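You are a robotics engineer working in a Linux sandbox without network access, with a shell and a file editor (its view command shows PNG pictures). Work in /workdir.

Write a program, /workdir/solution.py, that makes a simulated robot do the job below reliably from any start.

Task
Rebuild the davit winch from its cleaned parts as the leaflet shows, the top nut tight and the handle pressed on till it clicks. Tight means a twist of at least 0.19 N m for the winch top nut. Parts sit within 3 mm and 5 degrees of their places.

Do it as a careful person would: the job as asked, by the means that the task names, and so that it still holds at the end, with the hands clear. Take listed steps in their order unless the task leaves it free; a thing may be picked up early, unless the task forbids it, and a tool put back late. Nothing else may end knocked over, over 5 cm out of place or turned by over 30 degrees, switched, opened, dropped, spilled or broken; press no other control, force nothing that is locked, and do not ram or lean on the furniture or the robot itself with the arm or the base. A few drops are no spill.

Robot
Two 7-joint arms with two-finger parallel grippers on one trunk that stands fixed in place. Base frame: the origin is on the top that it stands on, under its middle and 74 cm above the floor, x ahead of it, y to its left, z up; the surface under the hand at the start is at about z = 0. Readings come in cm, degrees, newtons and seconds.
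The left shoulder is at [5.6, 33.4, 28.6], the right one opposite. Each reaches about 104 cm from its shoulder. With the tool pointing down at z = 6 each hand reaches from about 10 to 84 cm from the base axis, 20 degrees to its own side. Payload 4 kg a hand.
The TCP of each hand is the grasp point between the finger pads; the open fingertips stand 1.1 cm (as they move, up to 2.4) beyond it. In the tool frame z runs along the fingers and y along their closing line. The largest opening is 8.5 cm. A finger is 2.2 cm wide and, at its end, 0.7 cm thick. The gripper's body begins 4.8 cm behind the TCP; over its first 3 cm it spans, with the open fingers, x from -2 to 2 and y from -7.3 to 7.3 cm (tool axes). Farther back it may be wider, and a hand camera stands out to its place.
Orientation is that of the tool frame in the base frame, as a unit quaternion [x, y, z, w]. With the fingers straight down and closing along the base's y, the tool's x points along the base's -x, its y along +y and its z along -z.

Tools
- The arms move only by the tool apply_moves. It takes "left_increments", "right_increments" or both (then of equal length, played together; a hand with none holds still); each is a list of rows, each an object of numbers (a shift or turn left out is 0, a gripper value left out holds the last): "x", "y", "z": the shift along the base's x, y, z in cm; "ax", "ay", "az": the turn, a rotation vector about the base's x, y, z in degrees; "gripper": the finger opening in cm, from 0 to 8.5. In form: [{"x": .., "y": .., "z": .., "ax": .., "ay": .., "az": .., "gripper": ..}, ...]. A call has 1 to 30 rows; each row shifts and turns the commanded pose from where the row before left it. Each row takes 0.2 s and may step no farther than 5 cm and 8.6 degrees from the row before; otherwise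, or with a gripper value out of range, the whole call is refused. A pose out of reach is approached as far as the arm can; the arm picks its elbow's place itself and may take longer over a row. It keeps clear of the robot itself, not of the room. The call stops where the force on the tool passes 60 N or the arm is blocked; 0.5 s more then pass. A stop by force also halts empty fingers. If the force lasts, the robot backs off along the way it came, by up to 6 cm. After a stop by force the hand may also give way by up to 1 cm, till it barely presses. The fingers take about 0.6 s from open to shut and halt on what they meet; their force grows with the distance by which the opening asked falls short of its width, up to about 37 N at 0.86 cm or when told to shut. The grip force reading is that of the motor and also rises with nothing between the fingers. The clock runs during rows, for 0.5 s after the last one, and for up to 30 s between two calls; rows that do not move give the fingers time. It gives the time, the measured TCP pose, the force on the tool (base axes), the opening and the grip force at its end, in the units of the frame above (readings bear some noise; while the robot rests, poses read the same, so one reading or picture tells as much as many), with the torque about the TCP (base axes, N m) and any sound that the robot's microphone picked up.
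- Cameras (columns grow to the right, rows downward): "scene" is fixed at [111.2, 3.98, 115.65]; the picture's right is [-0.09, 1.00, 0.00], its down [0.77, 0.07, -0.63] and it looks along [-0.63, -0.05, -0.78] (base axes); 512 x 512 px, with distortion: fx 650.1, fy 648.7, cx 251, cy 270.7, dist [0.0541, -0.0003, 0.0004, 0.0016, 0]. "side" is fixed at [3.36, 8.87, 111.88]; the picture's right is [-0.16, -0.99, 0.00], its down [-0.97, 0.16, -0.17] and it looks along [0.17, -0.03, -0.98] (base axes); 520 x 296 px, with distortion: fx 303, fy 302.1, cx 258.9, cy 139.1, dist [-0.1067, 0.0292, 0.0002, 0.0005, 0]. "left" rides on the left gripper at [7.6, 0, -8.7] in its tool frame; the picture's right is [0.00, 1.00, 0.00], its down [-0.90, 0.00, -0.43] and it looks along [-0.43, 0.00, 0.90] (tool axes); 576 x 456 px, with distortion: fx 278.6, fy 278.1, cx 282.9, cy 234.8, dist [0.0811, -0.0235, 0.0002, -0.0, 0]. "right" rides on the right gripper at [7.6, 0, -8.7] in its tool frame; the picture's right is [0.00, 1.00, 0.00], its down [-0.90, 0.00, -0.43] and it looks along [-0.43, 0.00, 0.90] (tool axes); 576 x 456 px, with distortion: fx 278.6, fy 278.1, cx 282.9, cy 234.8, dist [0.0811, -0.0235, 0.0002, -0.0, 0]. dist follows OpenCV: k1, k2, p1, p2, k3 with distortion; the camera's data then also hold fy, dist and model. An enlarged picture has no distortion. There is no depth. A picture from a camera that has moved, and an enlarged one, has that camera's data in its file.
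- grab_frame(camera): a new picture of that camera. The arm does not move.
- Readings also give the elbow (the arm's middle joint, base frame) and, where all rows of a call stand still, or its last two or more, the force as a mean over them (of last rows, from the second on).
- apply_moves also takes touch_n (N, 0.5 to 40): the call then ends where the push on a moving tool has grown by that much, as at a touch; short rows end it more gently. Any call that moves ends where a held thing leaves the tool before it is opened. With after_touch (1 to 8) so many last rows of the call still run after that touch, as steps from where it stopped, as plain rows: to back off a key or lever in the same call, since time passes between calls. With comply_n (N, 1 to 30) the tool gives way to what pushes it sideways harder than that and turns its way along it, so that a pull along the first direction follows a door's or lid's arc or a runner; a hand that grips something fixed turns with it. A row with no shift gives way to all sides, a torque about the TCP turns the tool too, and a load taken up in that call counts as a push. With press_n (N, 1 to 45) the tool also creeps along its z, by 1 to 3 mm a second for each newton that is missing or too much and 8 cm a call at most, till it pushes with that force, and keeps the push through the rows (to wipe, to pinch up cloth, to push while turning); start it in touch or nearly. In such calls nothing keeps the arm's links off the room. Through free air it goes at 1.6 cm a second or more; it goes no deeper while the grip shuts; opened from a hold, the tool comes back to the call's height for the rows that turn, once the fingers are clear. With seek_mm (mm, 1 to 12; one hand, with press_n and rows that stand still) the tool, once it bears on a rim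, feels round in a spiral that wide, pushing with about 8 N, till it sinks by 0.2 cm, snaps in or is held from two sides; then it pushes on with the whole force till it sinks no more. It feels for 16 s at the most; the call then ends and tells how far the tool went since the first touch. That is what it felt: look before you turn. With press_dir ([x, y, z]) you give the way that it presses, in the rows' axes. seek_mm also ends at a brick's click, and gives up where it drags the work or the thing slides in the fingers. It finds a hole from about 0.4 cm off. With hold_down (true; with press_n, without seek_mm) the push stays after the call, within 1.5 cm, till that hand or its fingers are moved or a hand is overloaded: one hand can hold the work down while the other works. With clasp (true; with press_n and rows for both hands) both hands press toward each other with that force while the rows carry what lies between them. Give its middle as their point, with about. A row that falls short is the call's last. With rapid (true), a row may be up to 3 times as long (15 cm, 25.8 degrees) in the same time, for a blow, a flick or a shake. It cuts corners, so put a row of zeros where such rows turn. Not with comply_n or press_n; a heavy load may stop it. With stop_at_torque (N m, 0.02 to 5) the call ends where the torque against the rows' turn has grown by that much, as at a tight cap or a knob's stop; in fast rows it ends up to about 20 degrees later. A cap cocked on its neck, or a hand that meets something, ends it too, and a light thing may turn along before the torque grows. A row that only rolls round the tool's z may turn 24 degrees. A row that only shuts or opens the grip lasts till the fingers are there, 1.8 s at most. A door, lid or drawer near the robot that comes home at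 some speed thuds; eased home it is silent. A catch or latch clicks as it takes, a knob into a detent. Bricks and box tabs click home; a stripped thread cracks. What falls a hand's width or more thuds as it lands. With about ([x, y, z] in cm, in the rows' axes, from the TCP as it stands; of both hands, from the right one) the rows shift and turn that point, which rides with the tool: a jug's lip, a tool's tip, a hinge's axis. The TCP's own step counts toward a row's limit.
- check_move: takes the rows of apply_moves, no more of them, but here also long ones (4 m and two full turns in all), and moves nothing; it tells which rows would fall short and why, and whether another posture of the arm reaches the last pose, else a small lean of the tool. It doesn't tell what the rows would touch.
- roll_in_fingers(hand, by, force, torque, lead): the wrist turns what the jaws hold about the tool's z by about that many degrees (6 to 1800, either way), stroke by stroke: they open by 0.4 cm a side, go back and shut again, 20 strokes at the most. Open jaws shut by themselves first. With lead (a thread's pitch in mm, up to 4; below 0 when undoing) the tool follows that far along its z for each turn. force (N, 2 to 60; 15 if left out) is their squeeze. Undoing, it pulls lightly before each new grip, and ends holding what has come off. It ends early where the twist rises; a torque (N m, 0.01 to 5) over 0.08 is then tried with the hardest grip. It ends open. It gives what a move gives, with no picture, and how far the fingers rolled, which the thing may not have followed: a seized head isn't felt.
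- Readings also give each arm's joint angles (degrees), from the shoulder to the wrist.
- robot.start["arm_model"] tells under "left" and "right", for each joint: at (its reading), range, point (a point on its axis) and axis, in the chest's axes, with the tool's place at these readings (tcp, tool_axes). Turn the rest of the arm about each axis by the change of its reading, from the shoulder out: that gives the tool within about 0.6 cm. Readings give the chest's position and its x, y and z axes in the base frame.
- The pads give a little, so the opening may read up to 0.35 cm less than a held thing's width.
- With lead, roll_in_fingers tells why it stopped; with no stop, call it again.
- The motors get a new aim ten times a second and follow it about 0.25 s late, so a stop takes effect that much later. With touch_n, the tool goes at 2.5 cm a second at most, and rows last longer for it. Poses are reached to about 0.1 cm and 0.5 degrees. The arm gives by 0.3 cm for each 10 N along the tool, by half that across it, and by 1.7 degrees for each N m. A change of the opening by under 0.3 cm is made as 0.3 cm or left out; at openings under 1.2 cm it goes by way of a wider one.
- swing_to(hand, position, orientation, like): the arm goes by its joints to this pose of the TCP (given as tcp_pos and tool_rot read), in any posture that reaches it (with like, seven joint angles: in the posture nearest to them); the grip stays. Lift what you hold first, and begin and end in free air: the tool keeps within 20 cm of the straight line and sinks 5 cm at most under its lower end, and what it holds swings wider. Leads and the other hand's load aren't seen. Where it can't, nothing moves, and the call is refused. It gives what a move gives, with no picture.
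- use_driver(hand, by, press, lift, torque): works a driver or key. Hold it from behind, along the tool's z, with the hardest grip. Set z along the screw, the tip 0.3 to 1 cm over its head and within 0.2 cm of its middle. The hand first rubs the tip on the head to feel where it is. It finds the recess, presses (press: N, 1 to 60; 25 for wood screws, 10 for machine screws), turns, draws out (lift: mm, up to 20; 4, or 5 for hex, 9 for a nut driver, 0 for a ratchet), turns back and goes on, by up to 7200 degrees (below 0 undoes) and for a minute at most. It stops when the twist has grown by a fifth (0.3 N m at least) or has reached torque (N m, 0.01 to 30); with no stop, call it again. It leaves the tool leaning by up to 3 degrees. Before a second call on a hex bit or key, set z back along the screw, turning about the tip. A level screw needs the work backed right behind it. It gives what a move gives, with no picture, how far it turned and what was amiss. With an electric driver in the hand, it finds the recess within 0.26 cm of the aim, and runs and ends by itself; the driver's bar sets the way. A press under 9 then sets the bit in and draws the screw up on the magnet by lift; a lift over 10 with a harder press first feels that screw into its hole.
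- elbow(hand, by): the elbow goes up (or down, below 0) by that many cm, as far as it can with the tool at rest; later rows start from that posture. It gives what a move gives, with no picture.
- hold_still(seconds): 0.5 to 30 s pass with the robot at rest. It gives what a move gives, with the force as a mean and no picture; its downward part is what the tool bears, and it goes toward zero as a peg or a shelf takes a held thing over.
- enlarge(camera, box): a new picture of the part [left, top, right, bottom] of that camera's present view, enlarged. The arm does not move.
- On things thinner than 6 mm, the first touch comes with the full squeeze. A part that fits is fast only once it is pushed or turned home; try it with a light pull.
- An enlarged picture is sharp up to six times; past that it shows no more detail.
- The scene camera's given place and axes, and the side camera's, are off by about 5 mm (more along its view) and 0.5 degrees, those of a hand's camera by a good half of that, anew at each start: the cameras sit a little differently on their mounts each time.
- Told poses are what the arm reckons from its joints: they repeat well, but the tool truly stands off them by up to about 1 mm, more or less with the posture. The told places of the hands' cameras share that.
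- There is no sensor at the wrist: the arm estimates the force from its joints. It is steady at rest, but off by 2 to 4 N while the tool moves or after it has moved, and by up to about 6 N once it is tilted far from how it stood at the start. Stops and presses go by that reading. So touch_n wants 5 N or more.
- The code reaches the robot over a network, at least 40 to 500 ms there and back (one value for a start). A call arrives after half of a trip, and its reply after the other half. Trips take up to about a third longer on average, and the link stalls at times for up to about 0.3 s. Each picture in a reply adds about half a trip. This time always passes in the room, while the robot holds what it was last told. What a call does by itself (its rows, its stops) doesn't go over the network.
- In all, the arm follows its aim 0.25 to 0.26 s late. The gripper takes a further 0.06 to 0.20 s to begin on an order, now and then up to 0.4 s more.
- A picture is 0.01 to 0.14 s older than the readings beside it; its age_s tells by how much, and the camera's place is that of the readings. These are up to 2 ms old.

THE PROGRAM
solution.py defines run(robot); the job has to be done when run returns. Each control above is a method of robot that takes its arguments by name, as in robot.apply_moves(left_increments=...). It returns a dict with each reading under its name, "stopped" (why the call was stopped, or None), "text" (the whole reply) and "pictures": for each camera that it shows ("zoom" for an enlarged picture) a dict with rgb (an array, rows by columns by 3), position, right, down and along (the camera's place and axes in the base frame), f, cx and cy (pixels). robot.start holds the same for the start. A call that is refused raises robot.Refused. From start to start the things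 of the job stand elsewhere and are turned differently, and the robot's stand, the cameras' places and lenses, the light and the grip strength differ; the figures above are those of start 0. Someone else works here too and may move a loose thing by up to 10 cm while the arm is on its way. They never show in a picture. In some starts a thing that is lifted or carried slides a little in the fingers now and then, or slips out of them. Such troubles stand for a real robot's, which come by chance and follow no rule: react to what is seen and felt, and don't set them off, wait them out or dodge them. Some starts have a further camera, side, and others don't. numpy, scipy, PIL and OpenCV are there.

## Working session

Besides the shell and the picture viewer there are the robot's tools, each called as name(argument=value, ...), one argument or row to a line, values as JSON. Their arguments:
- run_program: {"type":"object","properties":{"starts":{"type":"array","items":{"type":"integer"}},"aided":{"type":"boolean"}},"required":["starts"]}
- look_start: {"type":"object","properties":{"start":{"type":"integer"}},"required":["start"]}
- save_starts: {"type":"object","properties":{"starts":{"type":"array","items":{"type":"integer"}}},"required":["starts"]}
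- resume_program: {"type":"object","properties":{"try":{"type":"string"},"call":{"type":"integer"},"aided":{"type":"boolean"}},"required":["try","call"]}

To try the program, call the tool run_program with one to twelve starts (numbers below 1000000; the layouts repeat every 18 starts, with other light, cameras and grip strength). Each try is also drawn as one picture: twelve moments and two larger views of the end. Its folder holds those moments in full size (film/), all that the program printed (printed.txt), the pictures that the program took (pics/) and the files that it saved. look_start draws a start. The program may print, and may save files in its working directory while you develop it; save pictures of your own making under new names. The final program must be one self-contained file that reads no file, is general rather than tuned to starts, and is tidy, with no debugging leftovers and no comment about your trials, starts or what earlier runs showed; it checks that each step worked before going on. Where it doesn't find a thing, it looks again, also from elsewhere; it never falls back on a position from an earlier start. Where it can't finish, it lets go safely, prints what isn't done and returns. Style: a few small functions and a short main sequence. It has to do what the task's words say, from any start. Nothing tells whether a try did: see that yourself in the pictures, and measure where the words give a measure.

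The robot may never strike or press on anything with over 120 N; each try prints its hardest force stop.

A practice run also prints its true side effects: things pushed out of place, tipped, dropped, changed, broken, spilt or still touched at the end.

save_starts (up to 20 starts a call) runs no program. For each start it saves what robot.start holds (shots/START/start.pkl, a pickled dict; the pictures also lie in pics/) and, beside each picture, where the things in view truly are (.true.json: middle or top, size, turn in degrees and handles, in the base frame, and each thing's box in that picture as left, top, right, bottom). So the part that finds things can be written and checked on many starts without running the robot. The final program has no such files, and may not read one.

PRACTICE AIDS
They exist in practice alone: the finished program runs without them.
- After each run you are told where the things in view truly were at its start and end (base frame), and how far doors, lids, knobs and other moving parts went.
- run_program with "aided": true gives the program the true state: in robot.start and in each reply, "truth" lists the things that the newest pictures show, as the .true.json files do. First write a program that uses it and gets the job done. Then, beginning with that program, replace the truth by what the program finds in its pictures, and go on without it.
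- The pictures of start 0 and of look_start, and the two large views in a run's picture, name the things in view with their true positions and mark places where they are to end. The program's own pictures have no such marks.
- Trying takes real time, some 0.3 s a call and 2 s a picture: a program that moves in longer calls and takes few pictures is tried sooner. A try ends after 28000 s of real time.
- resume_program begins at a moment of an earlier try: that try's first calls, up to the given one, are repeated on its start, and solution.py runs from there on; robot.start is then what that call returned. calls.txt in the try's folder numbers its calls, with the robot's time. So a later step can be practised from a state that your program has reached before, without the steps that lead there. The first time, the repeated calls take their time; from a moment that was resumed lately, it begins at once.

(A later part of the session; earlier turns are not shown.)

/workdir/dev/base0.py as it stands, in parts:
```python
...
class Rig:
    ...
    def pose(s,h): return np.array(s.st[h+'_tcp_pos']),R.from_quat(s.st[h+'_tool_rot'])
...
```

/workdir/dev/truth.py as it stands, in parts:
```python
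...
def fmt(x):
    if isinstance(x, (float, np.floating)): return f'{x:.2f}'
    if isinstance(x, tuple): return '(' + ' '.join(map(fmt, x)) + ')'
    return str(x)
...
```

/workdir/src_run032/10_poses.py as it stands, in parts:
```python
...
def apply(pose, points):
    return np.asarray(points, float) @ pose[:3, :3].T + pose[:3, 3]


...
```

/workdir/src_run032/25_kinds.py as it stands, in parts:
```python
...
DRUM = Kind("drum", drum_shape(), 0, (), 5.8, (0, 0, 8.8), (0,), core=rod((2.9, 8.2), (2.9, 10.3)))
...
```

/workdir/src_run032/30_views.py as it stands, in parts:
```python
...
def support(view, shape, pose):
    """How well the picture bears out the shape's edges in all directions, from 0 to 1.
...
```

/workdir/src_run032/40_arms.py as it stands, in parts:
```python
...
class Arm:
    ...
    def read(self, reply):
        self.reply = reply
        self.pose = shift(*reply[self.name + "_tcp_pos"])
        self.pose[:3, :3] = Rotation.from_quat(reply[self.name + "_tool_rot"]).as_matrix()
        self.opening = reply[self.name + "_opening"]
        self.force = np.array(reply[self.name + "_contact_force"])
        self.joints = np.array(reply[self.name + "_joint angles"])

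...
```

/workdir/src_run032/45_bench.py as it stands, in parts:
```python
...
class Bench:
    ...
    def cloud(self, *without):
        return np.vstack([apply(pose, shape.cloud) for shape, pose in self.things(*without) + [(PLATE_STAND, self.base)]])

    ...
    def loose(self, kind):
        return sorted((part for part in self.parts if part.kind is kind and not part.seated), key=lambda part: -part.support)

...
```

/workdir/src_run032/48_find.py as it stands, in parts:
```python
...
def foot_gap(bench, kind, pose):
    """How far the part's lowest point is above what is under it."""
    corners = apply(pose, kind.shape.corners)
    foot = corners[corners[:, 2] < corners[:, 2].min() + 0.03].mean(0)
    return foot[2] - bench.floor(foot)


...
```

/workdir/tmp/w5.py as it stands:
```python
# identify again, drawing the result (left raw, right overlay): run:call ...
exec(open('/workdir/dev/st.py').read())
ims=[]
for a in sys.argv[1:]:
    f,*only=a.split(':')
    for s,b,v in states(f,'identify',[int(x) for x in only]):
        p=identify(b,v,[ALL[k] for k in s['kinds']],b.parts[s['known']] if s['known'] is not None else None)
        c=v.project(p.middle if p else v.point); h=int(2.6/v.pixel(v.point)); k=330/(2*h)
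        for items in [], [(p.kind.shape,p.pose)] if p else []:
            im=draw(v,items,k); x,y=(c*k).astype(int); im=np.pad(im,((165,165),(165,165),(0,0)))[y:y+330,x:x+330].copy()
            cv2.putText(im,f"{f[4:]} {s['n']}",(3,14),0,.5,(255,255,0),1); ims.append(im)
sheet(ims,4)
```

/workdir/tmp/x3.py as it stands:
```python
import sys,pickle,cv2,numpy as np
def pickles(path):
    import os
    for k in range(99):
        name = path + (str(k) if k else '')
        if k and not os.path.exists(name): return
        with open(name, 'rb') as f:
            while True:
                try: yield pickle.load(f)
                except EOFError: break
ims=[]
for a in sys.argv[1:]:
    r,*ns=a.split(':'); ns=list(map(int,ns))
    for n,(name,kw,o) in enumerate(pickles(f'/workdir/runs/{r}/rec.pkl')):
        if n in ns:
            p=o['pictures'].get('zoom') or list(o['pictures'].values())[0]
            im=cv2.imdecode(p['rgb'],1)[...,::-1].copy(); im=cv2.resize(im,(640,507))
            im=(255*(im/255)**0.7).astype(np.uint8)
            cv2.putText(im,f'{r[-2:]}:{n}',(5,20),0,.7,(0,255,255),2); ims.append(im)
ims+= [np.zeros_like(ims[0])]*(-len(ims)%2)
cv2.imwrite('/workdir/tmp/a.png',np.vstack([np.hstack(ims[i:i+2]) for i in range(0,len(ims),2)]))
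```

View /workdir/runs/032_start79/film.png

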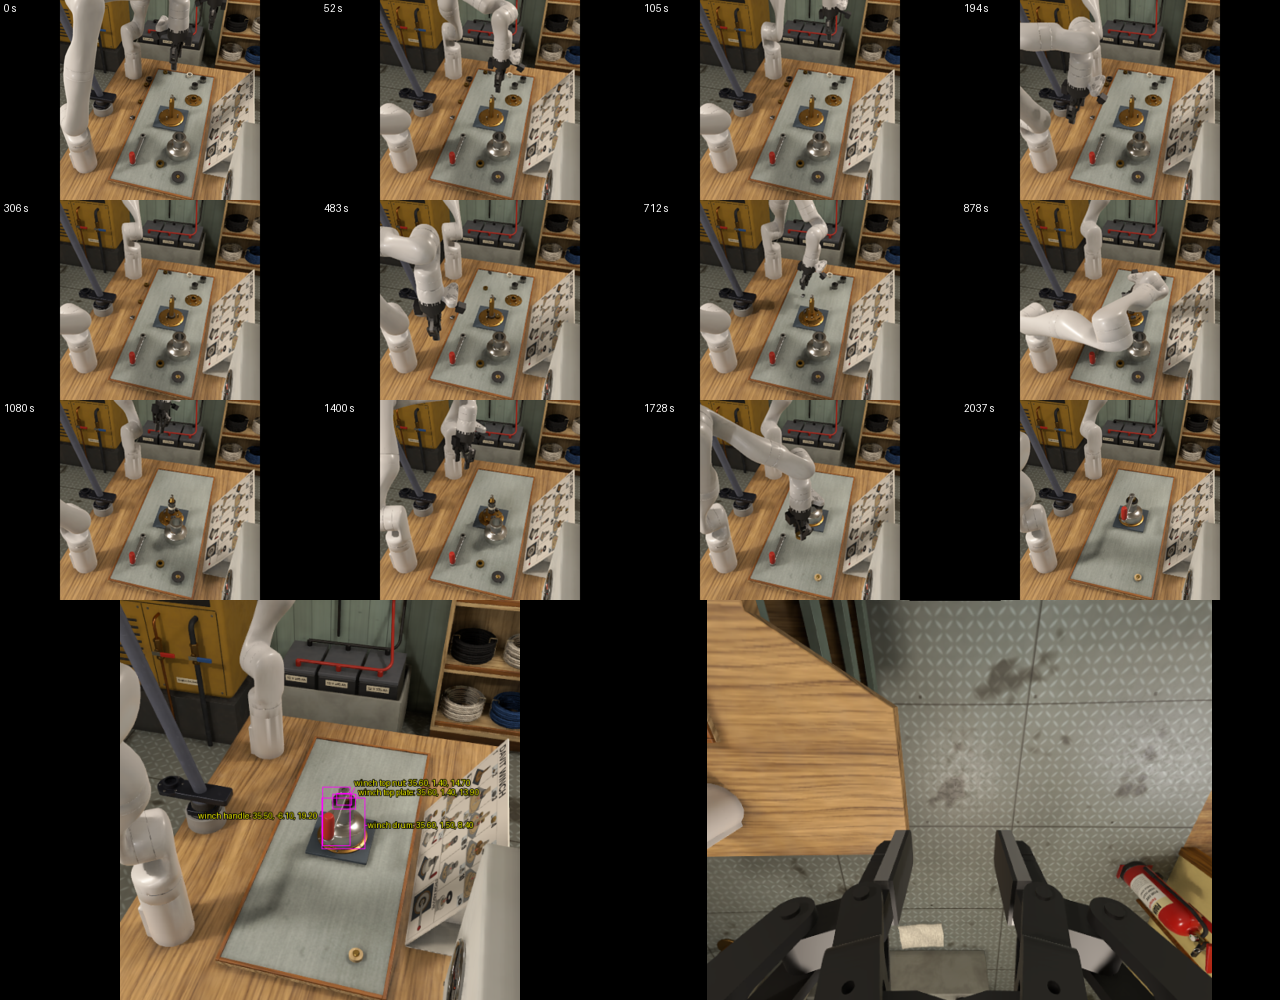

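```bash
cd /workdir && grep -v '^    play' runs/032_start79/log.txt | sed -n '/call 842/,/RESULT.*drum/p' | grep -v "reject.*drum 0.[01]" | cut -c1-170; cat > tmp/z9.py <<'EOF'
exec(open('/workdir/dev/st.py').read())
_lf = log_found
def log_found(bench, view, point, resting, found, part):
    _lf(bench, view, point, resting, found, part)
    others = cKDTree(bench.cloud(*bench.loose(DRUM)))
    for e, p in sorted(found, key=lambda x: -x[0])[:4]:
        print('      ', fmt(p.support), 'raw', fmt(support(view, p.kind.shape, p.pose)), p.middle, p.pose[:3, 2], 'gap', fmt(foot_gap(bench, p.kind, p.pose)), 'near', fmt(others.query(apply(p.pose, p.kind.shape.cloud))[0].min()))
exec(open('/workdir/tmp/w5.py').read().split('\n', 2)[2])
EOF
OMP_NUM_THREADS=1 python3 tmp/z9.py 032_start79:507:557:597:656:809 | cut -c1-150;  python3 tmp/x3.py 032_start79:507:597:656:809
```

```text
TROUBLE no drum is within reach call 842
  reject 876 drum 0.30 [ 40.02 -10.14   6.66] lean 3 yaw -6 None | drum:0.24 ev 2.81
  found nothing [27.34 42.8   6.43]
  found nothing [29.67 42.67  6.43]
TROUBLE no drum is within reach call 898
  found nothing [15.64 13.21  6.43]
  reject 920 drum 0.34 [ 40.03 -10.27   6.64] lean 3 yaw -8 None | drum:0.30 ev 5.43
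TROUBLE no drum is within reach call 955
  found nothing [ 45.31 -39.91   6.43]
  reject 987 drum 0.39 [ 40.02 -10.03   6.65] lean 5 yaw 5 None | drum:0.26 ev 8.37
  found nothing [29.17 39.7   6.43]
TROUBLE no drum is within reach call 1010
  found nothing [27.48 42.54  6.43]
  found nothing [29.68 42.54  6.43]
  found 1031 drum 0.42 [ 40.16 -10.09   6.67] lean 4 yaw -153 None | drum:0.21 ev 10.81
  found nothing [ 45.28 -39.89   6.43]
PLAN direct drum right 6.08 [ 40.16 -10.09   6.67] tilt 4 w 5.80 yaw -123 -120 [35.63  1.39 13.89] call 1066 t 1634.90
  found 1072 drum 0.46 [40.02 -9.92  6.88] lean 5 yaw -150 None | drum:0.35 drum:0.22 ev 11.79
  gripped 5.75 5.80
  held 1083 drum 0.64 [-0.04  0.28  0.04  1.43 -0.01 -0.14] None
  base [-0.06  0.08  0.01  0.   -0.   -0.09] 0.68
  lowered [ 0.   -0.01 -0.05 -0.24  0.   -0.19] [ 0.5 -3.   5.1]
  found 1091 drum 0.54 [35.55  1.54  8.41] lean 0 yaw 178 None | drum:0.54 drum:0.53 ev 15.01
RESULT 1091 drum [ -0.1    0.19   0.01   0.27   0.33 -31.95] None
  reject 507 drum 0.31 [ 39.99 -10.13   6.66] lean 4 yaw -6 None | drum:0.24 ev 3.63
       0.31 raw 0.34 [ 39.99 -10.13   6.66] [ 0.01 -0.06  1.  ] gap -0.09 near 0.21
       0.24 raw 0.24 [ 40.   -10.52   6.43] [ 0.   -0.01  1.  ] gap -0.03 near 0.05
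       0.09 raw 0.10 [ 40.21 -10.04   7.81] [0.  0.1 1. ] gap 0.07 near 0.16
       0.08 raw 0.09 [ 39.97 -10.28   7.04] [ 0.12 -0.    0.99] gap 0.02 near 0.24
  reject 557 drum 0.29 [ 40.01 -10.2    6.65] lean 3 yaw -5 None | drum:0.23 ev 2.58
       0.29 raw 0.32 [ 40.01 -10.2    6.65] [ 0.01 -0.05  1.  ] gap -0.05 near 0.28
       0.23 raw 0.23 [ 40.06 -10.53   6.43] [ 0. -0.  1.] gap -0.01 near 0.04
       0.10 raw 0.11 [ 40.24 -10.11   7.84] [0.   0.12 0.99] gap 0.01 near 0.07
       0.09 raw 0.10 [ 40.01 -10.26   7.08] [ 0.13 -0.01  0.99] gap 0.04 near 0.20
  reject 597 drum 0.36 [ 40.06 -10.24   6.62] lean 3 yaw -8 None | drum:0.29 ev 6.42
       0.36 raw 0.40 [ 40.06 -10.24   6.62] [ 0.02 -0.05  1.  ] gap -0.09 near 0.15
       0.29 raw 0.29 [ 40.08 -10.56   6.43] [ 0.   -0.01  1.  ] gap -0.02 near 0.08
       0.11 raw 0.13 [ 40.3  -10.18   7.26] [ 0.17 -0.02  0.99] gap 0.01 near 0.17
       0.09 raw 0.10 [40.25 -9.93  7.9 ] [0.01 0.12 0.99] gap 0.03 near 0.11
  reject 656 drum 0.37 [ 40.02 -10.04   6.65] lean 4 yaw 3 None | drum:0.26 ev 7.14
       0.37 raw 0.41 [ 40.02 -10.04   6.65] [ 0.01 -0.07  1.  ] gap -0.16 near 0.10
       0.26 raw 0.26 [ 40.05 -10.48   6.43] [-0.   -0.01  1.  ] gap -0.04 near 0.05
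       0.10 raw 0.13 [40.07 -9.97  7.24] [ 0.01 -0.2   0.98] gap -0.13 near 0.44
       0.08 raw 0.09 [ 39.97 -10.25   7.08] [ 0.14 -0.01  0.99] gap -0.02 near 0.14
  found 809 drum 0.43 [ 40.13 -10.09   6.66] lean 4 yaw -2 None | drum:0.29 ev 10.98
       0.43 raw 0.48 [ 40.13 -10.09   6.66] [ 0.01 -0.08  1.  ] gap -0.15 near 0.27
       0.29 raw 0.29 [ 40.15 -10.5    6.43] [-0.   -0.01  1.  ] gap -0.05 near 0.07
       0.11 raw 0.14 [ 40.2  -10.02   7.31] [ 0.01 -0.2   0.98] gap -0.05 near 0.54
       0.08 raw 0.09 [ 40.12 -10.32   7.06] [ 0.13 -0.    0.99] gap -0.00 near 0.24
```

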